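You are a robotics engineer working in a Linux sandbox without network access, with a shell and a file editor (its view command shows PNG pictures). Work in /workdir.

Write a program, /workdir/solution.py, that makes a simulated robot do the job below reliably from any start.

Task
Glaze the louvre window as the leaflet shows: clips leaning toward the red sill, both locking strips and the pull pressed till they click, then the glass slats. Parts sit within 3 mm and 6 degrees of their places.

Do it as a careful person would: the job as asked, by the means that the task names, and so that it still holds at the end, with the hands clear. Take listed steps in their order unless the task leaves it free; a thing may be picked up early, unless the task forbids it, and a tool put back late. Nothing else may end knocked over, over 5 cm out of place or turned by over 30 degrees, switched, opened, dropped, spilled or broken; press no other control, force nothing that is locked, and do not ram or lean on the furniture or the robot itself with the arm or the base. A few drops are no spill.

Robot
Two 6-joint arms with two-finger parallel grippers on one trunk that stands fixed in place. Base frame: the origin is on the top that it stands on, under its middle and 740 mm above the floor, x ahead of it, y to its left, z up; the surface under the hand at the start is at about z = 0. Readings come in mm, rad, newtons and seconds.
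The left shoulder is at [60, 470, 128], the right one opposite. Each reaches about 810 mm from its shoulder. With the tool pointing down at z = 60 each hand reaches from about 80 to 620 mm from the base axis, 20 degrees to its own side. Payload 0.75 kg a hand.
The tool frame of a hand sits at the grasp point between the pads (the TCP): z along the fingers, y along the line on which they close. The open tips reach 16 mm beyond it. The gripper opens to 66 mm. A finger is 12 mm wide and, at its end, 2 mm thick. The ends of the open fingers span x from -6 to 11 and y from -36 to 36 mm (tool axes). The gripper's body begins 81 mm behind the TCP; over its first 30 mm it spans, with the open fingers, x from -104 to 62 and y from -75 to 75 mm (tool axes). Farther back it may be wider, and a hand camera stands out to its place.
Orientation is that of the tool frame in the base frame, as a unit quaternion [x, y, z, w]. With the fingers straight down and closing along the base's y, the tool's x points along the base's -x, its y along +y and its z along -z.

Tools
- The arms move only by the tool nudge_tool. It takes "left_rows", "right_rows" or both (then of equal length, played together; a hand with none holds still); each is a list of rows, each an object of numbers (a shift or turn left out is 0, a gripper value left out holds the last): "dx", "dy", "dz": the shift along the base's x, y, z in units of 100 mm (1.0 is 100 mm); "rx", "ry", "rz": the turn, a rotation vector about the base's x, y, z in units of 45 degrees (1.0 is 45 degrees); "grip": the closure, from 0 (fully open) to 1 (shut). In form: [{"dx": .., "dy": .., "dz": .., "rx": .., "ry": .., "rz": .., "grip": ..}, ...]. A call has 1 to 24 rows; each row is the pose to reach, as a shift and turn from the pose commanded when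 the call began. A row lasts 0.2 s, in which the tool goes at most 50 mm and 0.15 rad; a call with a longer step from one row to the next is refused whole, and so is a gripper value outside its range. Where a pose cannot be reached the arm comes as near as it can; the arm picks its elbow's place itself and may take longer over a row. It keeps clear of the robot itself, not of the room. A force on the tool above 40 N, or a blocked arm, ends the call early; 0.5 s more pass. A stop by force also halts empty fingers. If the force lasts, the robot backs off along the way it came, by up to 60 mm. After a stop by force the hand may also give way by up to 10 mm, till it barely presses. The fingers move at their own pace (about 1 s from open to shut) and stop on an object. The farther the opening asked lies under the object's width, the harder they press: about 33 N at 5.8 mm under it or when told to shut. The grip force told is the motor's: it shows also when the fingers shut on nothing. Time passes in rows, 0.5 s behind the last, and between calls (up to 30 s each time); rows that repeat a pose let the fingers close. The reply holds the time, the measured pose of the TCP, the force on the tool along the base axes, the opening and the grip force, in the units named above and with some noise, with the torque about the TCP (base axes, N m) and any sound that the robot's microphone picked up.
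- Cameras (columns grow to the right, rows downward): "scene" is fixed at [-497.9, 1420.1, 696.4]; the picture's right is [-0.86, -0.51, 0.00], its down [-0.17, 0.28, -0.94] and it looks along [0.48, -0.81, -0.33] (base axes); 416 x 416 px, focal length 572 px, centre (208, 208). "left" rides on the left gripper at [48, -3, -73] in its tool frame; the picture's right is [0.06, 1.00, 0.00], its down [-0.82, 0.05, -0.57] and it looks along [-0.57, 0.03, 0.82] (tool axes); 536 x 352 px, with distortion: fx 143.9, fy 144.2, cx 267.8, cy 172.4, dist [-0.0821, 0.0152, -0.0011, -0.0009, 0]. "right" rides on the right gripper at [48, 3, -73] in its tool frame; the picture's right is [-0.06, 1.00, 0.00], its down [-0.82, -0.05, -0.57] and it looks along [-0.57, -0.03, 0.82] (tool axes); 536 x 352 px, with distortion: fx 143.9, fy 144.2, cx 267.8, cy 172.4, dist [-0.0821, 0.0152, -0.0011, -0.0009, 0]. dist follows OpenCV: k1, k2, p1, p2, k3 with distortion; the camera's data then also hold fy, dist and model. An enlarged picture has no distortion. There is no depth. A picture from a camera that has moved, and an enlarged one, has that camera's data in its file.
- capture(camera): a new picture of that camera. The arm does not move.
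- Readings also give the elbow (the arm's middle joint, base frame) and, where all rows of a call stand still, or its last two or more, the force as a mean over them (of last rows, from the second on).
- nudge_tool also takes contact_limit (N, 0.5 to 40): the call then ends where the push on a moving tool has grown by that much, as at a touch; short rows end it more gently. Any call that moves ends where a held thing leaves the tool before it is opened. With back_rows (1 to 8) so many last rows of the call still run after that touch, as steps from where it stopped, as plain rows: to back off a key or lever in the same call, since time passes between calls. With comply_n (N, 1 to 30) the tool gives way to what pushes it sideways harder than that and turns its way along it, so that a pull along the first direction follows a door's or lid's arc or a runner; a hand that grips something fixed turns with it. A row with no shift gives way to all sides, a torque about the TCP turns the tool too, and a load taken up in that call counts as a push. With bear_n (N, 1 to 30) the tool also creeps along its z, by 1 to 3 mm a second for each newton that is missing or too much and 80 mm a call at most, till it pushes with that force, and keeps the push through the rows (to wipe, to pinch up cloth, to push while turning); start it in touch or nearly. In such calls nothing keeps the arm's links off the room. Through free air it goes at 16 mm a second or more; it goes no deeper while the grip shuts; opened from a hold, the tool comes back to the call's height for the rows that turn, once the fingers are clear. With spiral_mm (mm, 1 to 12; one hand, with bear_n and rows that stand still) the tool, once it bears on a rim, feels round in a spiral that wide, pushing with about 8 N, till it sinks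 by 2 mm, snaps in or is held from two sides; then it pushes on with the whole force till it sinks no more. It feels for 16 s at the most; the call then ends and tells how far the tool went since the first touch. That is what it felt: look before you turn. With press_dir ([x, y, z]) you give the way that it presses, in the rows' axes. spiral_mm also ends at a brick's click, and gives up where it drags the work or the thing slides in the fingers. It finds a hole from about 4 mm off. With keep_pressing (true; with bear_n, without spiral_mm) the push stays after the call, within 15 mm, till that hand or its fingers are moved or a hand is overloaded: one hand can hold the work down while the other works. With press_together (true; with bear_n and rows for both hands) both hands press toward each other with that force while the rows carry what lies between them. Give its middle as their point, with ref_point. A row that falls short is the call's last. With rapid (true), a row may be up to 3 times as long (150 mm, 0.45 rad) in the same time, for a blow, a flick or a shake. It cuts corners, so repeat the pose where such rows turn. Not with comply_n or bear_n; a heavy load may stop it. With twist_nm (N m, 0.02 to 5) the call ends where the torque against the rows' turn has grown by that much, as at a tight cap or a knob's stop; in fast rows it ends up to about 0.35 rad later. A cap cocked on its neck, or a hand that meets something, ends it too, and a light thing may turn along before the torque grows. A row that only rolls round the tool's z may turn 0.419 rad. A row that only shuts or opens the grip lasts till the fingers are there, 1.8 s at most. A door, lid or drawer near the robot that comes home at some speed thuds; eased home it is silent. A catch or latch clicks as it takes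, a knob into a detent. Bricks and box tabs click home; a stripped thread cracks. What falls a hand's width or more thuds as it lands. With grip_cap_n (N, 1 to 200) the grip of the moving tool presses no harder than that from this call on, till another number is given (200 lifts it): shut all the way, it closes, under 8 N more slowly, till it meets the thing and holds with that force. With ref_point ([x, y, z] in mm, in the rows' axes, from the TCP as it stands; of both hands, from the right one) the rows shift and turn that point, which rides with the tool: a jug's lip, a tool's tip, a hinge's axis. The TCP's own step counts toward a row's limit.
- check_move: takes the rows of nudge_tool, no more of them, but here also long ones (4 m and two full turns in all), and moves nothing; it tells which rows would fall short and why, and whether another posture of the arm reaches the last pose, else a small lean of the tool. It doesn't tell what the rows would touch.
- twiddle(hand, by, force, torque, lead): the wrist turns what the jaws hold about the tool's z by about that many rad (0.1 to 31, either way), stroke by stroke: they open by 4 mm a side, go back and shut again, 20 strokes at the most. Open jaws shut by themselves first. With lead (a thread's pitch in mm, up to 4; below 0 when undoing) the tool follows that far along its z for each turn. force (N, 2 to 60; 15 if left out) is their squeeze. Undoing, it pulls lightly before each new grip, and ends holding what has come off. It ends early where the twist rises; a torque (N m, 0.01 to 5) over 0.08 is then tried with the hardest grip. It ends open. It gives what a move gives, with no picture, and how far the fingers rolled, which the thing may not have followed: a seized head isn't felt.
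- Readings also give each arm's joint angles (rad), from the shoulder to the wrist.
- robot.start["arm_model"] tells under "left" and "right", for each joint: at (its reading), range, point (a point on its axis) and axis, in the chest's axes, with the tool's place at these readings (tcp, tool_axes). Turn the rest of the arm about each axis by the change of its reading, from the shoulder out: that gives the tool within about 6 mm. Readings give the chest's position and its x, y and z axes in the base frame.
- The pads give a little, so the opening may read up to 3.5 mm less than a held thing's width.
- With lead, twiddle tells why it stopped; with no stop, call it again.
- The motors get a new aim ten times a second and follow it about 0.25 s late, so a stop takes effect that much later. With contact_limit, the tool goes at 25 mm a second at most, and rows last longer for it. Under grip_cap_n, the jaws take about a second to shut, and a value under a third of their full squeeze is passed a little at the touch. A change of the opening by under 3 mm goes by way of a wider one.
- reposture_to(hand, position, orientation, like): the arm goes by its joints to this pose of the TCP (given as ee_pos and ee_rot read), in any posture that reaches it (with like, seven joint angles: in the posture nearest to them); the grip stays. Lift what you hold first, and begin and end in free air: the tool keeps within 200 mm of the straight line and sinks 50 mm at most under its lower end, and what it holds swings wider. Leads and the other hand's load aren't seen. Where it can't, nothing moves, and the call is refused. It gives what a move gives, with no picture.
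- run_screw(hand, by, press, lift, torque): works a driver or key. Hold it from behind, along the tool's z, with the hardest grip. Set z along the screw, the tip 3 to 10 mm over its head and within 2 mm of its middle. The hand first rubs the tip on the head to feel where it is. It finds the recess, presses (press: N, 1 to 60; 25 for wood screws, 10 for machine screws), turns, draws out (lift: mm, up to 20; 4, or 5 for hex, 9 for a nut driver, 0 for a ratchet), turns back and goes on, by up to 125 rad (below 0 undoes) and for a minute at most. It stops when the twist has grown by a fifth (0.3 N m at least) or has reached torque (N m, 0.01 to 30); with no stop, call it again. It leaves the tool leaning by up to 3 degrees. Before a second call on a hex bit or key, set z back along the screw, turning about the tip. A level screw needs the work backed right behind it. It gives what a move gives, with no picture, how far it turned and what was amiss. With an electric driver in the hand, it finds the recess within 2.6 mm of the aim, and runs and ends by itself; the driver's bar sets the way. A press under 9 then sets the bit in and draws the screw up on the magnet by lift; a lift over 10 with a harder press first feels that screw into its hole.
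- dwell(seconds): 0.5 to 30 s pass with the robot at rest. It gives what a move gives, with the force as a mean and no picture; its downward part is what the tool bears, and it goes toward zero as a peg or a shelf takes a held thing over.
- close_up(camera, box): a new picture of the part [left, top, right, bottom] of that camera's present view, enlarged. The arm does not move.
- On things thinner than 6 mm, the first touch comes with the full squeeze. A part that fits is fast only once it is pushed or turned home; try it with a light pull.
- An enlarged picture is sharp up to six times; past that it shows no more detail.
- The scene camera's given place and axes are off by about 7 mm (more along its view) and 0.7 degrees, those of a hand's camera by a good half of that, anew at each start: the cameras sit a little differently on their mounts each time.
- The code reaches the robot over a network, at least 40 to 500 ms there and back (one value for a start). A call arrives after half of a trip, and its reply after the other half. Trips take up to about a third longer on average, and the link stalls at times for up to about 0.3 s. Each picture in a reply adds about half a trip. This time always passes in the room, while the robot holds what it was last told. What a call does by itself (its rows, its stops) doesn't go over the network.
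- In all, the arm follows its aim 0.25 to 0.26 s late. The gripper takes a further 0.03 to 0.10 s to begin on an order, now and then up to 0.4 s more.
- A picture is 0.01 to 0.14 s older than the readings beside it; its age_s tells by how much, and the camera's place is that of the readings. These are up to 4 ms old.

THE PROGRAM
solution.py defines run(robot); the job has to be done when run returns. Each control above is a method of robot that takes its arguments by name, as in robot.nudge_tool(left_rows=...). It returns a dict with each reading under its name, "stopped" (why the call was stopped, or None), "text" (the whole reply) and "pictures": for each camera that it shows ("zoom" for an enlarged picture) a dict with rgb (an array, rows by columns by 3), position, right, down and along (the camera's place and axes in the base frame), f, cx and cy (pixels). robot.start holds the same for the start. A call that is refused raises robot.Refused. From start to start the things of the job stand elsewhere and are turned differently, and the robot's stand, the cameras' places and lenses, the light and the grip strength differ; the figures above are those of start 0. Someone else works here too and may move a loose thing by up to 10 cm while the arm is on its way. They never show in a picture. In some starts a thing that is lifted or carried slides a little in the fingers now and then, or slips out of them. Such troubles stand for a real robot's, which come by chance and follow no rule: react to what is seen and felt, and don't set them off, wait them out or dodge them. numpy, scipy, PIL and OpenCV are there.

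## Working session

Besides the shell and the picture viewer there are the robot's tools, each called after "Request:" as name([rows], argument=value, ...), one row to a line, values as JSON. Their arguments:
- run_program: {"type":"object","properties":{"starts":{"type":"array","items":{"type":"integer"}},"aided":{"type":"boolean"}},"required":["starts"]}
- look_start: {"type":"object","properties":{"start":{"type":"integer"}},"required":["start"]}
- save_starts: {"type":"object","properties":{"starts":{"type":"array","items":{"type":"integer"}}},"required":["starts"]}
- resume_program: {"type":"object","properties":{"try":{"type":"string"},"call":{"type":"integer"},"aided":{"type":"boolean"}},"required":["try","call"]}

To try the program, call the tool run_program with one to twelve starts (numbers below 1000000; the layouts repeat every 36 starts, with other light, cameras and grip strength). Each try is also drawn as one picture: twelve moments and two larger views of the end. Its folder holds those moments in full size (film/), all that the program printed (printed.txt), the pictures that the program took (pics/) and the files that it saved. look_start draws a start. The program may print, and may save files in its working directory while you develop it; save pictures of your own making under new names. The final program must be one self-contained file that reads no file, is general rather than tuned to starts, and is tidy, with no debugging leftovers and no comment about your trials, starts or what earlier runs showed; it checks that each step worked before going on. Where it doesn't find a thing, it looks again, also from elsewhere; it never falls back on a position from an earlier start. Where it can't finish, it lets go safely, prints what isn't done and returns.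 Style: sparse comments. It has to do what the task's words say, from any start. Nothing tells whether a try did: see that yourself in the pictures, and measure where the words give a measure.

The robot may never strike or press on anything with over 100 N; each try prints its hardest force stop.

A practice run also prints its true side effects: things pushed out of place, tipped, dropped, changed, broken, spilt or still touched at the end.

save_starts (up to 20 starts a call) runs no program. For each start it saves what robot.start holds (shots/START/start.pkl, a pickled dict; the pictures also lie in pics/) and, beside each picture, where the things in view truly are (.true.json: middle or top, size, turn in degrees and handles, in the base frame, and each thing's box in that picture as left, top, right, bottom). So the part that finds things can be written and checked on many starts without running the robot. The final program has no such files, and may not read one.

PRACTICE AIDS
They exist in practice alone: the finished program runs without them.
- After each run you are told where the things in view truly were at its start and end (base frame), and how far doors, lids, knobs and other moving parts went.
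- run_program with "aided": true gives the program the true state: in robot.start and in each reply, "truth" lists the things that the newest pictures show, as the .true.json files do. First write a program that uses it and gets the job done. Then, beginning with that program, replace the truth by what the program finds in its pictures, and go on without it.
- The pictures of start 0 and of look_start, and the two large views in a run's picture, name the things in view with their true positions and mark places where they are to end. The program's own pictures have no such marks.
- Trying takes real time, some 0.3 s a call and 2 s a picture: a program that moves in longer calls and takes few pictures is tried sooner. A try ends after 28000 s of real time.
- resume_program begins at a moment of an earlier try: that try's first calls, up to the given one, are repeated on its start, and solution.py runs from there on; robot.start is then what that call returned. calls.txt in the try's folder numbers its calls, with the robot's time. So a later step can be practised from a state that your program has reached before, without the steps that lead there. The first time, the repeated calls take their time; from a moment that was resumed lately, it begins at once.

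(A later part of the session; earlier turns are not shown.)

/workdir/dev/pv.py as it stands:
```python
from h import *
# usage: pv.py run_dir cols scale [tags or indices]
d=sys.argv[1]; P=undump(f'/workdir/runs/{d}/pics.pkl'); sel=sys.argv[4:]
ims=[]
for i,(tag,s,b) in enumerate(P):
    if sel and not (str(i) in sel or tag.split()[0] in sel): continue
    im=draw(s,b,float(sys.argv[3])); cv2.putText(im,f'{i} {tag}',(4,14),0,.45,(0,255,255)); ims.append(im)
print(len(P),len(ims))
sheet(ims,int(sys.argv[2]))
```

```bash
cd /workdir && d=$(ls runs | tail -1); echo $d; cat runs/$d/log.txt | cut -c1-160 | head -120
```

```text
018_start0
plan 0 0.7710562106761476 [  7.5  -19.    32.91] [-0.   -0.34 -0.94]
> pick #78 t135 cpu3 ('white clip', [86.0, -170.0, 21.0]) left
   fit grasp white clip q 0.89 d [-0.16  3.48 -3.95] [-0.84 -0.16  0.73] pic 1
   #82 l grasp w28.0 z24.9 miss [ 1.5 -0.2  0.4] [ 0.   0.2 -0.1] F [-2. 11.  2.]
   #83 l settle w28.0 z21.6 miss [ 0.2 -0.2 -0.1] [-0.   0.1 -0.1] F [-2. 11.  4.]
   #84 l grasp w28.0 z14.7 miss [0.  0.2 1.5] [-0.   0.2  0. ] F [-1. 12.  2.]
   #86 l pick w13.9 z60.3 miss [ 0.4  1.4 -4.6] [ 0.1 -0.5 -0.5] F [-0.  0. -6.]
   fit check_grip white clip q 0.85 d [ 0.06 -1.72 -1.47] [ 0.55  0.48 -0.36] pic 2
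> insert #87 t152 cpu3 left
   #90 l insert w13.9 z90.2 miss [2.5 0.1 1.7] [ 0.1  0.7 -0.2] F [-1.  1.  4.]
   sight right True 0.78 [ 0.14 -0.43  0.41  0.19 -0.65 -0.  ]
   sight left True 0.75 [-0.84 -0.02  1.12 -0.31  0.09  0.03]
   fit check_grip white clip q 0.79 d [-1.08 -0.09 -1.54] [ 0.29  0.11 -0.01] pic 3
   #95 l insert w13.8 z85.7 miss [ 0.3 -0.3  0.7] [-0.1  0.4 -0. ] F [-1. -1.  4.]
   #96 l settle w13.8 z82.8 miss [-1.2 -0.  -0.3] [ 0.  -0.3 -0.1] F [-6.  6. -0.]
   #97 l settle w13.8 z82.9 miss [-0.  -0.6 -0.2] [0.  0.  0.6] F [ 3. -4. -2.]
   #98 l settle w13.8 z83.2 miss [-0.4 -0.1  0.2] [ 0.1 -0.1 -0.6] F [ 4. -6. -2.]
   #99 l insert w13.8 z76.6 miss [0.6 0.1 0.6] [ 0.2 -0.3 -0.2] F [-2.  0.  2.]
   #100 l insert w13.8 z59.3 miss [0.5 0.1 2.2] [ 0.1 -0.1  0.1] F [1. 1. 7.]
height 0.21767464655177804
   #101 l let_go w13.8 z60.3 miss [0.2 0.4 1. ] [ 0.2 -0.  -0. ] F [-9.  9. -1.]
   #103 l let_go w21.8 z92.6 miss [ 0.3  1.4 -0.3] [ 0.3  0.1 -0.3] F [-10.   9.  -2.]
   sight right True 0.73 [ 0.81 -0.14 -0.2  -0.12 -0.13  0.15]
END 0 0.6797752808988764 [ 0.76 -0.54  1.08  2.35  1.31 -0.67]
== mark done0 call 104
plan 1 5.2425886428374735 [  7.5  -19.    32.91] [-0. -1.  0.]
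> pick #104 t183 cpu5 ('white clip', [504.0, -373.0, 17.0]) right
   fit grasp white clip q 0.84 d [-0.2  -0.39 -0.03] [-0.09  0.25  0.44] pic 6
   #109 r grasp w28.0 z28.2 miss [-1.7 -0.7  0.5] [-0.   0.2  0.1] F [-9. -0.  1.]
   #110 r settle w28.0 z24.1 miss [0.  0.1 0.2] [ 0.3  0.  -0.6] F [-10.  -3.   2.]
   #111 r grasp w28.0 z12.9 miss [ 0.5 -0.  -0.1] [ 0.1  0.2 -0.5] F [-10.  -2.   2.]
   #113 r pick w14.1 z60.4 miss [ 0.7 -0.6 -2.6] [0.1 0.3 0.2] F [-0.  1. -6.]
   fit check_grip white clip q 0.82 d [ 0.9  -0.18 -0.82] [-0.38 -0.23 -0.5 ] pic 7
> hand_over #114 t203 cpu5 right
   fit check_grip white clip q 0.83 d [ 1.22  0.6  -0.28] [0.25 0.29 0.01] pic 8
   fit grasp white clip q 0.79 d [-0.99  1.8   2.21] [-0.89 -1.01 -0.38] pic 9
   #119 l grasp w27.8 z181.0 miss [0.5 0.  0.8] [-0.1  0.1 -0.3] F [ 3. -1.  4.]
   #120 l settle w27.8 z175.6 miss [ 0.9  0.4 -0.9] [-0.1  0.   0.2] F [ 9. -7.  4.]
   #121 l settle w27.8 z175.3 miss [-0.8 -0.8 -1.2] [-0.2 -0.1  0.2] F [ 8. -7.  2.]
   #122 l grasp w27.8 z165.5 miss [ 0.4 -0.   0.3] [ 0.1 -0.   0.1] F [ 1. -2.  5.]
   #125 r hand_over w23.8 z146.4 miss [ 1.2  0.5 -4.1] [-0.1  0.1 -0.4] F [ 4. 11. -6.]
   fit check_grip white clip q 0.86 d [ 0.01 -0.19 -0.88] [ 0.   -0.02  0.23] pic 10
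> insert #127 t227 cpu5 left
   #130 l insert w14.1 z103.4 miss [-0.6  0.1  0.6] [-0.1 -0.2 -0.2] F [ 2. -1.  4.]
   sight right True 0.81 [ 0.75  1.2   0.33  0.11 -0.07 -0.21]
   sight left True 0.75 [ 0.53  0.27  0.1   0.08 -0.07 -0.08]
   fit check_grip white clip q 0.84 d [ 0.17 -0.27 -0.88] [ 0.84  0.36 -1.48] pic 11
   #135 l insert w14.1 z98.5 miss [-0.8  1.5 -0.4] [ 0.1 -0.4 -0.1] F [-8.  9. -0.]
   #136 l settle w14.1 z97.3 miss [ 0.1 -0.6  0.4] [-0.2  0.3 -0. ] F [2. 0. 4.]
   #137 l settle w14.1 z96.6 miss [-0.7  0.9 -0.3] [ 0.3 -0.2  0.3] F [-9.  8.  0.]
   #138 l settle w14.1 z96.8 miss [-0.8  0.2 -0.1] [ 0.1 -0.1  0.1] F [ 1. -1. -0.]
   #139 l settle w14.1 z97.0 miss [-0.4 -0.1  0.1] [ 0.  -0.   0.1] F [ 2. -0.  0.]
   #140 l insert w14.1 z94.2 miss [0.4 0.1 4.3] [ 0.   0.3 -0.1] F [-1.  0.  9.]
   #141 l insert w14.1 z101.2 miss [ 1.   0.1 -2.7] [ 0.1  0.2 -0.2] F [-0.  0.  0.]
   sight right True 0.83 [-0.18  0.73 -0.04  0.1   0.   -0.12]
   sight left True 0.77 [ 0.43  0.81 -0.36  0.05 -0.09 -0.04]
   fit check_grip white clip q 0.83 d [-0.07 -0.05  0.36] [-0.31  0.09 -0.06] pic 13
   #144 l insert w14.1 z100.2 miss [1.6 0.6 1.7] [ 0.   0.1 -0.3] F [ 8. -8.  0.]
   #145 l settle w14.1 z95.6 miss [ 0.5  0.1 -1. ] [-0.3  0.2 -0.1] F [ 2. -1.  4.]
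   #146 l settle w14.1 z95.8 miss [-1.2 -0.6 -0.8] [ 0.  -0.3  0.3] F [-8.  9.  0.]
   #147 l settle w14.1 z95.9 miss [-0.1  0.4 -0.7] [ 0.1 -0.2  0.2] F [ 5. -6. -1.]
   #148 l settle w14.1 z95.6 miss [ 0.5  0.4 -0.9] [ 0.   0.1 -0.3] F [  8. -10.  -0.]
   #149 l insert w14.1 z89.8 miss [0.4 0.8 0.3] [0.2 0.  0.2] F [-3.  3.  2.]
   #150 l insert w14.1 z72.5 miss [0.5 0.5 2. ] [0.2 0.2 0.2] F [ 1. -0.  7.]
height 0.11960537114089931
   #151 l let_go w14.1 z72.7 miss [-0.   0.2  0.2] [0.  0.1 0.1] F [-2.  1.  0.]
   #153 l let_go w22.1 z106.1 miss [-0.4 -0.7 -0.8] [0.1 0.  0.1] F [ 1.  1. -6.]
   sight right False 0.66 [ 0.31 -0.09  0.11  0.   -0.04 -0.05]
END 1 0.84765625 [ 0.88  1.09  1.18  0.88  2.11 -0.84]
== mark done1 call 154
plan 4 5.851997950783832 [ -7.5  -19.    32.91] [-0. -1.  0.]
> pick #154 t265 cpu7 ('black clip', [572.0, -280.0, 15.0]) right
   fit grasp black clip q 0.84 d [-1.3  -0.16  0.54] [-0.07  0.6  -1.02] pic 17
   #160 r grasp w27.7 z26.0 miss [ 0.7 -0.9 -0.4] [ 0.2 -0.2 -0.1] F [-12.  -5.   2.]
   #161 r settle w27.7 z20.9 miss [ 0.7  1.  -1.9] [-0.   0.1 -0.1] F [-13.  -4.   0.]
   #162 r settle w27.7 z19.7 miss [-0.   0.4 -3.1] [ 0.2  0.2 -0.1] F [13.  4. -2.]
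   #163 r grasp w27.7 z13.1 miss [-1.1  0.6  1.3] [-0.  -0.1 -0. ] F [-12.  -4.   1.]
   #165 r pick w13.9 z60.2 miss [-0.8 -1.  -3. ] [0.2 0.3 0.1] F [ 0.  0. -6.]
   fit check_grip black clip q 0.80 d [ 0.37  1.11 -0.49] [-0.09  0.21 -0.26] pic 18
> hand_over #166 t288 cpu7 right
   fit check_grip black clip q 0.74 d [ 0.43 -0.02 -0.47] [0.39 0.   0.06] pic 19
   fit grasp black clip q 0.67 d [0.39 1.32 0.42] [ 0.58 -0.34  1.11] pic 20
   #171 l grasp w27.0 z165.7 miss [-0.3 -0.5 -0.2] [ 0.2 -0.4  0.3] F [2. 0. 4.]
   #172 l settle w27.0 z164.7 miss [-0.1  0.  -0. ] [-0.   0.1 -0.2] F [2. 0. 2.]
   #173 l grasp w27.0 z161.6 miss [-0.5  0.2  0.7] [0.  0.  0.2] F [2. 0. 3.]
   #176 r hand_over w23.8 z182.9 miss [-0.1  1.4 -2.8] [-0.1  0.1  0.2] F [ 6. 15.  0.]
   fit check_grip black clip q 0.79 d [-0.27  0.63 -0.41] [-0.1   0.09  0.67] pic 21
> insert #178 t312 cpu8 left
   #181 l insert w13.1 z94.2 miss [-0.3 -0.  -8.5] [0.4 0.2 0.1] F [  7. -14.   2.]
   sight right True 0.75 [ 0.1  -1.62  0.9  -0.27 -0.34 -0.1 ]
   sight left True 0.77 [-0.89 -0.67 -0.03 -0.1   0.22  0.09]
   fit check_grip black clip q 0.75 d [-0.09 -0.79 -1.41] [-0.33  1.51 -1.13] pic 22
   #185 l insert w13.1 z96.2 miss [ 0.4  0.9 -2.6] [0.3 0.6 0.4] F [ 10. -21.  -0.]
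   #186 l settle w13.1 z95.1 miss [-0.1  0.2 -1.8] [0.1 0.  0.1] F [ 12. -21.   1.]
   #187 l settle w13.1 z95.1 miss [-0.2  0.8 -1.7] [0.1 0.1 0.1] F [-2.  4. -4.]
   #188 l settle w13.1 z95.7 miss [ 0.2  0.5 -1.2] [ 0.1  0.  -0. ] F [-3.  3. -3.]
   #189 l settle w13.1 z98.3 miss [0.2 0.1 1.4] [-0.  -0.  -0.1] F [-4.  8. -4.]
   #190 l insert w13.1 z93.9 miss [-0.3 -0.2  4. ] [-0.3 -0.2  0.1] F [-5. 14. -0.]
   #191 l insert w13.1 z105.5 miss [ 0.3 -0.6  1.7] [-0.  -0.2 -0.1] F [-8. 14. -5.]
   sight right False 0.69 [-0.34 -0.95 -0.26 -0.15  0.06 -0.03]
   sight left True 0.94 [-0.97 -0.38  0.16  0.03  0.18  0.07]
   fit check_grip black clip q 0.78 d [-0.14  0.01 -0.1 ] [ 0.42 -0.07 -0.29] pic 25
   #194 l insert w13.1 z105.4 miss [ 2.1 -0.4  6.3] [-0.8 -0.4 -0.3] F [ 5. -9.  3.]
   #195 l settle w13.1 z98.7 miss [-0.4  0.3  1.6] [ 0.  -0.3 -0.3] F [-4.  7.  1.]
   #196 l settle w13.1 z99.1 miss [0.6 0.1 2. ] [-0.   0.1 -0.1] F [-8. 18. -2.]
   #197 l settle w13.1 z99.3 miss [ 0.4 -0.6  2.2] [-0.1 -0.1 -0.1] F [ 5. -9.  0.]
   #198 l settle w13.1 z97.7 miss [ 0.1 -0.5  0.6] [ 0.1 -0.1 -0.1] F [  9. -18.   1.]
   #199 l insert w13.1 z94.3 miss [ 0.3 -1.   4.2] [-0.5 -0.4  0.3] F [  4. -11.  10.]
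   #200 l insert w13.1 z104.7 miss [-1.1 -0.3  0.6] [ 0.1 -0.1  0.1] F [-8. 17. -3.]
   sight right True 0.70 [-0.49 -0.59 -0.36 -0.13  0.06 -0.06]
   sight left True 0.92 [ 0.09  0.15  0.2  -0.06  0.12 -0.02]
   fit check_grip black clip q 0.78 d [0.26 0.08 0.35] [-0.06 -0.22  0.37] pic 27
   #203 l insert w13.1 z96.5 miss [-0.5  0.5 -2.2] [ 0.  -0.1 -0.2] F [ 2. -5.  3.]
   #204 l settle w13.1 z96.6 miss [-1.1  0.6 -0.1] [0.3 0.  0.1] F [-8. 19. -3.]
   #205 l settle w13.1 z96.9 miss [-0.8  0.5  0.2] [0.2 0.  0.2] F [-6. 16. -1.]
   #206 l settle w13.1 z96.1 miss [ 0.6 -0.6 -0.6] [-0.1  0.1 -0.1] F [-8. 19. -2.]
   #207 l settle w13.1 z95.2 miss [-0.5 -0.5 -1.6] [ 0.2  0.1 -0.2] F [  6. -15.  -1.]
   #208 l insert w13.1 z94.4 miss [ 0.2 -0.6  4.7] [-0.2 -0.3  0.1] F [  8. -16.   1.]
   #209 l insert w13.1 z98.3 miss [-1.   0.5 -5.4] [0.2 0.  0. ] F [ 0. -1. -6.]
   sight right True 0.72 [-0.07 -0.04  0.01 -0.02  0.01 -0.01]
```

```bash
cd /workdir; cat runs/018_start0/log.txt | cut -c1-150 | tail -n +121 | grep -v "settle" | head -130
```

```text
   sight left True 0.91 [ 0.26  0.41 -0.16 -0.04  0.05  0.02]
   fit check_grip black clip q 0.73 d [ 0.26 -0.79 -0.79] [-0.03  0.09  0.52] pic 29
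   #212 l insert w13.1 z97.4 miss [-0.5 -0.6 -2.1] [ 0. -0.  0.] F [ 10. -21.   1.]
   #217 l insert w13.1 z93.8 miss [ 0.7 -0.6  3.3] [-0.3 -0.1 -0.2] F [ 4. -8.  6.]
   #218 l insert w13.1 z105.0 miss [-0.3 -0.7  0.5] [-0.1 -0.2 -0.1] F [ 0. -0. -7.]
   sight right True 0.75 [ 0.07  0.02 -0.07 -0.01 -0.   -0.  ]
   sight left True 0.85 [-0.29 -0.4   0.4  -0.    0.07 -0.04]
   fit check_grip black clip q 0.77 d [-0.14  0.69  0.61] [ 0.12 -0.1  -0.45] pic 31
   #221 l insert w13.1 z105.0 miss [ 2.  -0.2  6.1] [-0.7 -0.4 -0.2] F [-2.  4.  2.]
   #226 l insert w13.1 z87.9 miss [ 0.3  0.4 -2. ] [0.2 0.3 0.1] F [-2.  6.  2.]
   #227 l insert w13.1 z72.7 miss [ 0.4 -0.3  1.8] [-0.2  0.2  0.4] F [  5. -10.   8.]
height -0.128046671027505
   #228 l let_go w13.1 z74.8 miss [-0.3  0.1  2.1] [-0.1  0.2 -0. ] F [-7. 15. -1.]
   #230 l let_go w21.1 z104.7 miss [ 0.5  1.4 -0.1] [-0.3  0.2  0. ] F [  8. -18.  -0.]
   sight right True 0.71 [-0.11  0.23 -0.08 -0.    0.01 -0.02]
END 4 0.7790697674418605 [ 1.38 -0.14  0.31  1.13 -2.58 -0.9 ]
== mark done4 call 231
plan 5 12.828428606295066 [ -7.5  -29.    50.23] [-0.   -0.87 -0.5 ]
> pick #231 t377 cpu10 ('black clip', [297.0, -301.0, 15.0]) right
   fit grasp black clip q 0.93 d [-0.61  1.51  1.  ] [-0.67  0.36 -0.08] pic 34
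   #235 r grasp w23.4 z27.1 miss [ 0.  -1.1  0.4] [0.  0.1 0.2] F [-0.  3.  3.]
   #237 r grasp w22.7 z14.4 miss [0.5 0.6 1.6] [ 0.1 -0.   0. ] F [ 0.  6. 11.]
   #239 r pick w14.1 z64.0 miss [1.9 2.8 0.9] [-0.4 -0.1  0. ] F [-1.  0. -6.]
   fit check_grip black clip q 0.80 d [ 0.91 -0.76 -0.72] [ 0.98 -0.   -0.15] pic 35
> hand_over #240 t395 cpu10 right
   fit check_grip black clip q 0.71 d [-0.18  0.54 -1.03] [-0.06 -0.83  0.89] pic 36
   fit grasp black clip q 0.82 d [ 1.75  0.3  -1.39] [-0.19  1.24 -0.32] pic 37
   #245 l grasp w27.0 z153.4 miss [ 0.8 -0.5  0. ] [-0.1 -0.2  0.1] F [-3.  9. -1.]
   #247 l grasp w27.2 z143.0 miss [1.  0.3 1.4] [-0.2  0.  -0.6] F [-4.  8. -1.]
   #250 r hand_over w24.0 z147.0 miss [2.1 1.7 0.4] [ 0.1 -0.5  0.1] F [-1.  0. -6.]
   fit check_grip black clip q 0.75 d [ 2.65 -0.51 -0.1 ] [-0.16 -1.65 -0.08] pic 38
> hand_over #252 t418 cpu11 left
   fit check_grip black clip q 0.79 d [ 0.28 -0.2   0.48] [-0.24 -0.28 -0.01] pic 39
   fit grasp black clip q 0.81 d [-0.55 -0.8   1.73] [ 0.52  0.14 -1.58] pic 40
   #258 r grasp w28.0 z156.3 miss [-0.1 -0.  -1.7] [ 0.  -0.   0.1] F [ 9.  2. -5.]
   #260 r grasp w28.0 z159.1 miss [0.1 0.9 1.7] [ 0.  -0.1 -0.4] F [-7. -4.  4.]
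   #263 l hand_over w22.7 z196.1 miss [-0.2 -0.5  0.3] [-0.   0.2 -0.1] F [  7. -14.   2.]
   fit check_grip black clip q 0.73 d [ 0.8  -1.06  0.09] [-0.14 -0.18  0.63] pic 41
> insert #265 t443 cpu11 right
   #269 r insert w14.1 z85.7 miss [ 0.2 -0.   1.6] [ 0.   0.2 -0.2] F [0. 1. 5.]
   sight left True 0.90 [ 0.54 -0.46  0.99 -0.1   0.07 -0.05]
   sight right True 0.89 [ 1.02  0.45 -0.99 -0.23  0.15 -0.22]
   fit check_grip black clip q 0.77 d [0.37 0.14 1.32] [-1.15  0.36 -0.55] pic 42
   #274 r insert w14.1 z75.2 miss [-0.1  0.1 -2.5] [-0.3 -0.1  0.2] F [13. 13. -0.]
   #277 r insert w14.1 z70.0 miss [0.1 0.1 1.3] [ 0.1  0.1 -0.1] F [2. 2. 3.]
   #278 r insert w14.1 z51.4 miss [0.1 0.1 1.7] [ 0.1  0.1 -0.4] F [1. 2. 7.]
height -0.28250189391186353
   #279 r let_go w14.1 z51.5 miss [-0.  -0.2  0.1] [-0.1  0.   0. ] F [-0.  0. -2.]
   #281 r let_go w22.1 z87.8 miss [0.5 1.8 2. ] [0.3 0.1 0.2] F [ 3.  2. -3.]
   sight left True 0.81 [ 0.07 -0.1   0.26  0.05 -0.04 -0.06]
END 5 0.76 [-0.34 -1.03  1.47  0.96 -1.42  0.97]
== mark done5 call 282
no plan 2
plan 6 7.089232800883636 [ 0.   31.41  7.41] [-0.   -0.71 -0.71]
> pick #282 t477 cpu12 ('strip', [355.0, -208.0, 14.0]) right
   fit grasp strip q 0.97 d [0.56 0.32 7.83] [-1.11  0.26  0.06] pic 45
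   #287 r grasp w33.9 z40.0 miss [0.1 1.1 0.3] [-0.2 -0.  -0. ] F [-3. -8.  3.]
   #289 r grasp w33.9 z29.9 miss [0.3 0.3 1.3] [-0.1  0.1 -0. ] F [-4. -6.  2.]
   #291 r pick w19.8 z82.1 miss [0.1 1.2 2.4] [0.5 0.1 0.5] F [-1.  0. -7.]
   fit check_grip strip q 0.89 d [ 0.06  0.39 -1.57] [-0.22  0.12 -0.23] pic 46
> hand_over #292 t499 cpu12 right
   fit check_grip strip q 0.87 d [ 0.05 -1.22 -4.96] [2.38 0.18 0.07] pic 47
   fit grasp strip q 0.91 d [-0.81 -1.01 -1.96] [-0.53 -0.03 -0.16] pic 48
   #298 l grasp w33.4 z144.8 miss [0.6 0.2 0.2] [ 0.2 -0.2 -0.1] F [-8. 11. -1.]
   #300 l grasp w33.4 z131.5 miss [ 0.  -0.2 -1. ] [-0.1 -0.   0.1] F [-7. 11. -2.]
   #303 r hand_over w29.8 z187.3 miss [-1.2  0.4  2.3] [-0.4  0.5 -0.1] F [ 0.  0. -6.]
   fit check_grip strip q 0.87 d [ 0.41 -0.04 -0.03] [-0.16 -0.05  0.19] pic 49
> hand_over #305 t526 cpu13 left
   fit check_grip strip q 0.90 d [-0.13  0.58 -0.31] [-0.23  0.03  0.07] pic 50
   fit grasp strip q 0.87 d [-3.28  1.11 -1.67] [-0.18  1.32 -0.38] pic 51
   #311 r grasp w33.8 z197.1 miss [0.4 0.8 1.1] [ 0.3  0.1 -0.1] F [-5. -9. -2.]
   #313 r grasp w33.8 z185.8 miss [ 0.2  0.2 -0.8] [-0.2  0.2 -0.1] F [-5. -8. -1.]
   #316 l hand_over w29.9 z227.2 miss [-0.7  0.2 -0.8] [-0.  -0.3  0.2] F [ 7. -8. -1.]
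   fit check_grip strip q 0.97 d [ 0.38  1.51 -0.98] [-0.29 -0.11  0.19] pic 52
> hand_over #318 t553 cpu14 right
   fit check_grip strip q 0.87 d [0.4  0.3  0.04] [0.76 0.02 0.11] pic 53
   fit grasp strip q 0.83 d [-0.43 -0.46 -3.49] [-2.63 -0.22  0.13] pic 54
   #323 l grasp w33.9 z278.0 miss [-0.3 -0.  -3.4] [ 0.2  0.3 -0.5] F [-9. 10. -2.]
   #325 l grasp w33.9 z278.0 miss [-0.1 -0.7  1.8] [-0.3 -0.2  0.6] F [-10.  12.  -3.]
   #328 r hand_over w30.1 z268.7 miss [0.8 0.5 1.3] [-0.2  0.3  0.1] F [8. 5. 0.]
   fit check_grip strip q 0.89 d [-0.26 -2.42 -0.24] [ 0.17  0.21 -0.02] pic 55
> insert #330 t574 cpu14 left
   #332 l insert w19.8 z64.2 miss [-0.3 -0.4 -1.5] [0.  0.1 0.2] F [ 3. -1.  3.]
   sight right True 0.81 [ 0.16  1.3   0.4  -0.32 -0.18 -0.08]
   sight left True 0.80 [ 0.07  0.4  -0.58  0.    0.16  0.31]
   fit check_grip strip q 0.76 d [-1.18  0.29  0.44] [2.08 2.4  0.06] pic 56
   #336 l insert w19.8 z59.9 miss [ 0.4  1.4 -1.4] [ 0.3 -0.3 -0.1] F [ 2. -4. -2.]
   #341 l insert w19.8 z58.0 miss [ 0.8 -0.7  5.6] [-0.3  0.5  0.1] F [ 0. -1. 13.]
   #342 l insert w19.8 z66.5 miss [ 1.2 -0.8  0.1] [-0.   0.3  0.1] F [-0.  0. -1.]
   sight right True 0.82 [ 0.66 -0.13 -0.22 -0.01 -0.11 -0.06]
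   sight left True 0.80 [ 0.04 -0.53  0.22  0.17  0.23 -0.02]
   fit check_grip strip q 0.75 d [-1.12  0.13 -0.39] [-0.15 -0.46  0.09] pic 58
   #345 l insert w19.8 z61.8 miss [-0.9 -0.2  0.1] [-0.1 -0.   0.6] F [ 2. -1.  3.]
   #350 l insert w19.8 z58.5 miss [ 0.  -0.6  5.8] [-0.3  0.3  0.1] F [ 1. -2. 11.]
   #351 l insert w19.8 z67.7 miss [ 1.3 -1.6  1. ] [-0.2  0.2 -0.2] F [ 0. -0. -0.]
   sight right True 0.79 [-0.33  0.58 -0.1   0.04  0.06  0.08]
   sight left True 0.78 [-0.28 -0.13  0.11  0.08  0.06  0.03]
   fit check_grip strip q 0.81 d [-2.56  0.2  -0.54] [-0.19  0.02  0.02] pic 60
   #354 l insert w19.8 z62.4 miss [-1.3 -0.7  0.2] [-0.  -0.1  0.1] F [ 1. -2.  4.]
   #359 l insert w19.8 z54.3 miss [ 0.9 -0.2  1.1] [ 0.   0.2 -0.1] F [ 2. -1.  4.]
   #360 nudge_tool | None | heard: snap
   #360 l insert w19.8 z51.2 miss [0.5 0.1 3. ] [ 0.   0.1 -0.2] F [ 1. -1.  8.]
height 1.0669520155950032
== mark in6 call 360
   #361 l do w19.8 z50.3 miss [ 1.3 -0.9 12.1] [-0.4  0.8  0.1] F [-2.  1. 18.]
height 0.4882783282363228
   #362 l do w19.8 z50.3 miss [ 1.8 -1.3 16.1] [-0.7  1.1  0.1] F [-5.  5. 21.]
height 0.6324075812390717
   #363 l do w19.8 z49.9 miss [ 2.7 -1.8 19.7] [-0.9  1.7  0.1] F [-9.  9. 24.]
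height 0.5252382184950157
   #364 l let_go w19.8 z50.4 miss [-0.1 -0.   0.5] [0.  0.1 0.1] F [ 1. -2.  0.]
   #366 l let_go w27.8 z85.7 miss [ 1.3 -2.5  1.3] [-0.   0.2  0.1] F [ 2.  1. -6.]
   sight right False 0.31 [ 0.01  0.08  0.11 -0.04  0.   -0.03]
END 6 0.921875 [ 1.37  0.08  0.53 -0.06  3.96 -0.09]
== mark done6 call 367
plan 7 1.6818039050086817 [ 0. 30.  8.] [-0. -0. -1.]
> pick #367 t624 cpu15 ('strip', [503.0, -496.0, 8.0]) right
   fit grasp strip q 0.98 d [-2.58  2.1   6.32] [-1.1   0.31  0.41] pic 64
   #372 r grasp w33.9 z38.9 miss [0.5 0.1 1.2] [ 0.2 -0.1  0.2] F [ 2. -1.  3.]
   #375 r grasp w33.9 z22.9 miss [-0.1  0.3  1.2] [ 0.1 -0.1 -0. ] F [2. 0. 4.]
   #377 r pick w19.8 z70.9 miss [ 1.2 -0.8 -1. ] [0.1 0.3 0. ] F [ 1. -1. -7.]
   fit check_grip strip q 0.78 d [ 0.21  0.46 -1.83] [-1.15 -0.08 -0.05] pic 65
> insert #378 t644 cpu16 right
   #381 r insert w19.8 z68.9 miss [ 0.6 -0.1  1.2] [0.1 0.1 0.2] F [0. 2. 4.]
   sight left True 0.89 [-1.17  0.05  2.42  0.09  0.08  0.  ]
   sight right False 0.68 [ 0.58 -0.7  -0.33  0.14 -0.11  0.07]
   fit check_grip strip q 0.58 d [ 0.13  0.94 -1.84] [ 2.15  1.38 -0.46] pic 67
   fit check_grip strip q 0.75 d [ 0.02  2.07 -5.67] [ 0.38  5.3  -0.11] pic 69
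   #385 r insert w19.8 z69.7 miss [0.3 0.9 1.6] [0.1 0.  0.1] F [ -9. -11.  -2.]
   #390 r insert w19.8 z59.9 miss [ 0.3 -0.7  0.7] [0.1 0.3 0.1] F [2. 1. 4.]
```

```bash
cd /workdir && cat runs/018_start0/log.txt | cut -c1-150 | tail -n 24; cd dev; python3 pv.py 018_start0 4 .85 25 26 33 45 47 56 57 60 61 63 64 69 70 71 72
```

```text
== mark in7 call 391
   #392 nudge_tool | None | heard: snap
   #392 r do w20.0 z55.7 miss [ 0.6 -1.3 11.6] [0.3 0.7 0. ] F [ 1.  0. 16.]
height -0.7957894234102163
   #393 r do w20.0 z55.2 miss [ 0.7 -1.1 15. ] [ 0.4  0.9 -0.1] F [-0. -1. 20.]
height -1.4849690937719267
   #394 r do w20.0 z55.1 miss [ 0.9 -1.  18.9] [0.4 1.  0. ] F [-5. -5. 23.]
height -1.6399190178271503
   #395 r let_go w20.0 z55.4 miss [-0.1 -0.1  0.3] [-0.  -0.   0.1] F [-9. -8. -3.]
   #397 r let_go w28.0 z86.2 miss [ 0.   0.7 -3.7] [-0.3 -0.1  0. ] F [ 1. -0. -6.]
   sight left True 0.73 [-0.82  0.36  0.39  0.01  0.06 -0.05]
END 7 0.9083333333333333 [-0.49 -0.36  0.22 -0.12 -1.34 -0.18]
== mark done7 call 398
plan 8 4.930380657631325e-34 [ 0.   0.  17.5] [-0.  0. -1.]
> pick #398 t678 cpu16 ('pull', [355.0, -257.0, 9.0]) right
   fit grasp pull q 0.95 d [-1.2   0.84  0.61] [-0.19 -0.26  0.  ] pic 72
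   #403 r grasp w39.0 z41.6 miss [-0.4  0.2 -1.5] [-0.1  0.2  0.1] F [ 0. -0.  4.]
   #404 r settle w39.0 z39.3 miss [ 0.7 -0.9  0.2] [ 0.2 -0.1  0.1] F [2. 0. 3.]
   #405 r grasp w39.0 z26.9 miss [ 0.4 -0.6 -0.2] [ 0.2 -0.1 -0.1] F [2. 1. 4.]
   #407 r pick w24.3 z76.8 miss [ 1.1 -0.6  0.1] [ 0.2 -0.1  0. ] F [ 0. -0. -6.]
   fit check_grip pull q 0.88 d [-0.13 -0.37  0.24] [ 0.59 -0.47 -0.02] pic 73
> insert #408 t697 cpu17 right
   #410 r insert w24.3 z74.7 miss [ 1.4 -2.2 -0.2] [ 0.2  0.1 -0.2] F [-3. -4.  0.]
!!  the left camera has no viewpoint
74 15
```

View /workdir/v/a.png

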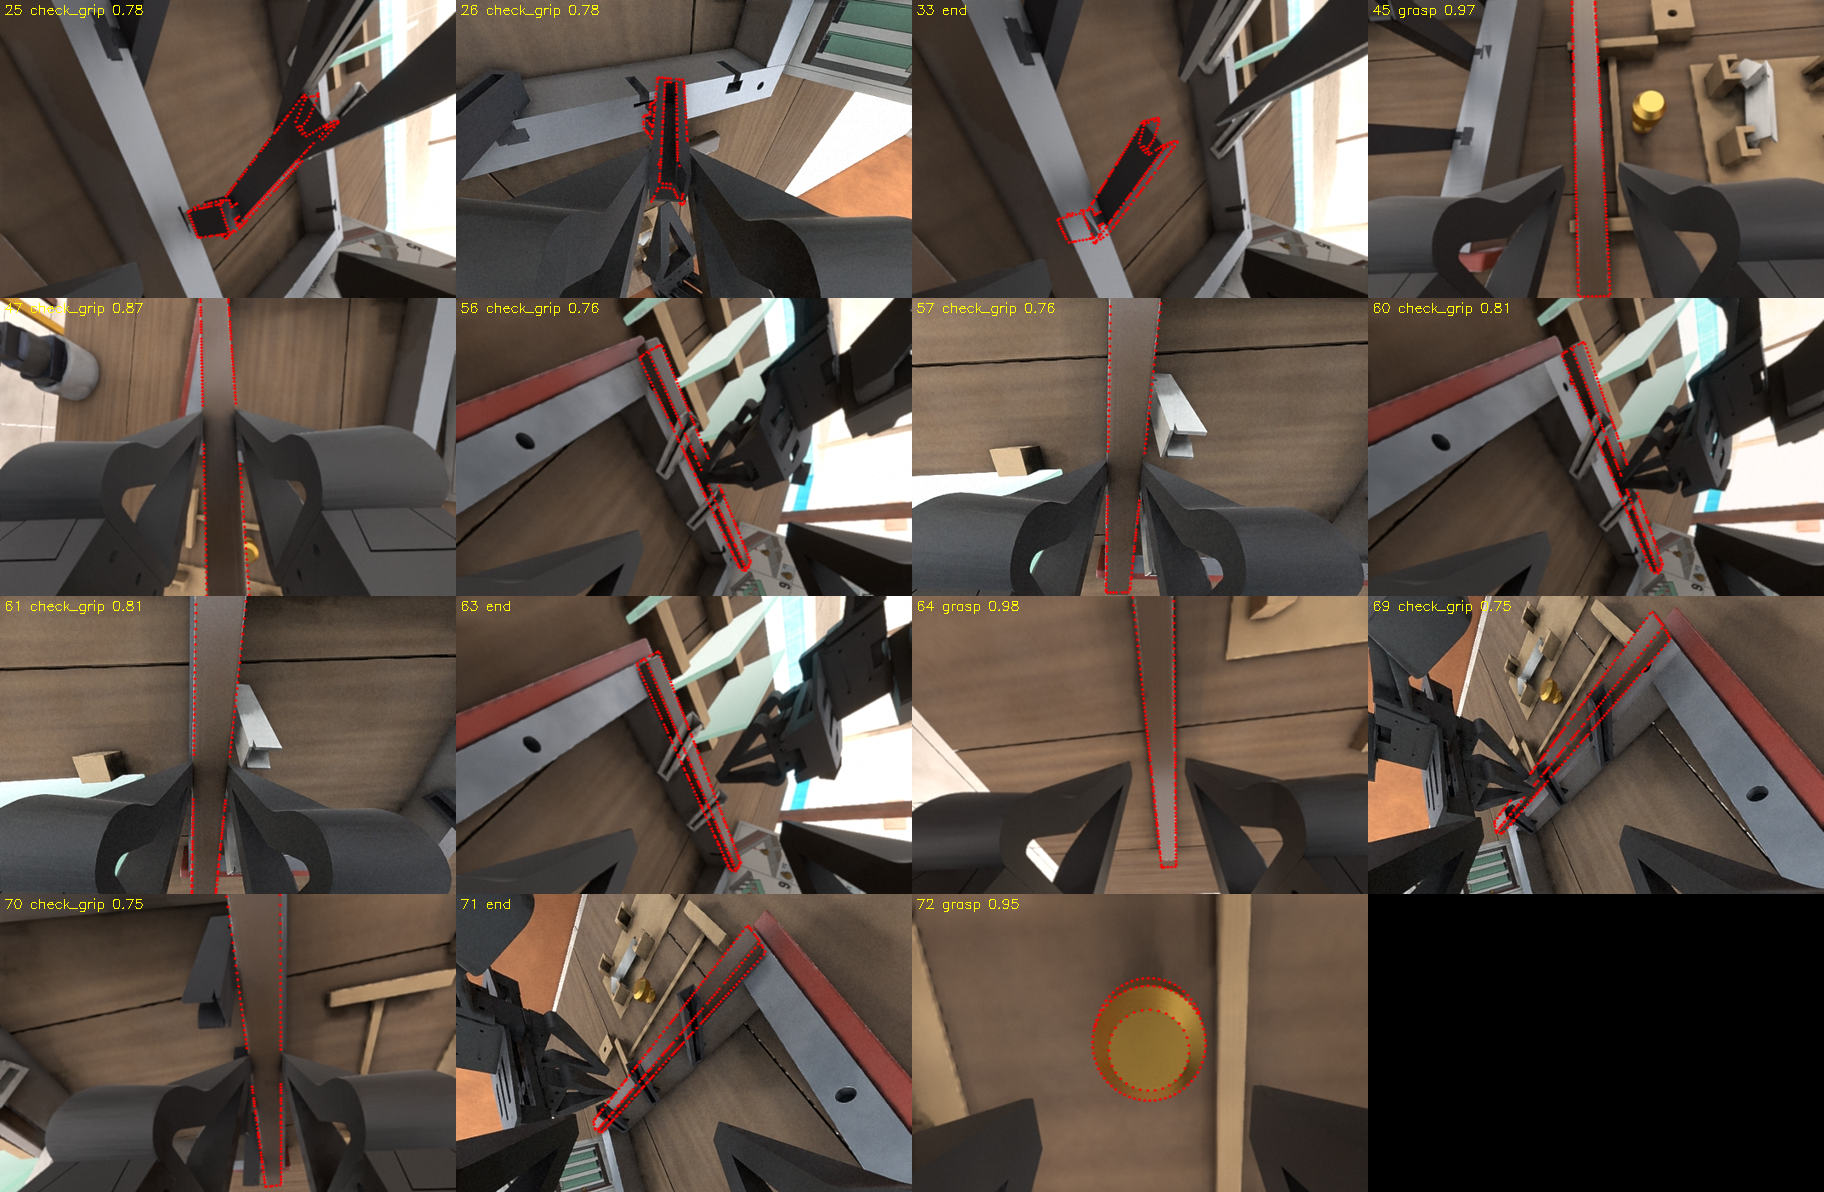

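```bash
cd /workdir; wc -l src/*.py
```

```text
  168 src/a_geo.py
  171 src/b_shapes.py
   89 src/c_kinds.py
  321 src/d_vision.py
  245 src/e_arm.py
  127 src/f_rig.py
  118 src/g_plan.py
  184 src/h_job.py
   40 src/x_ctl.py
   88 src/x_dev.py
   43 src/x_e1.py
   25 src/x_e2.py
   31 src/x_e3.py
   45 src/x_meas.py
   42 src/x_survey.py
 1737 total
```

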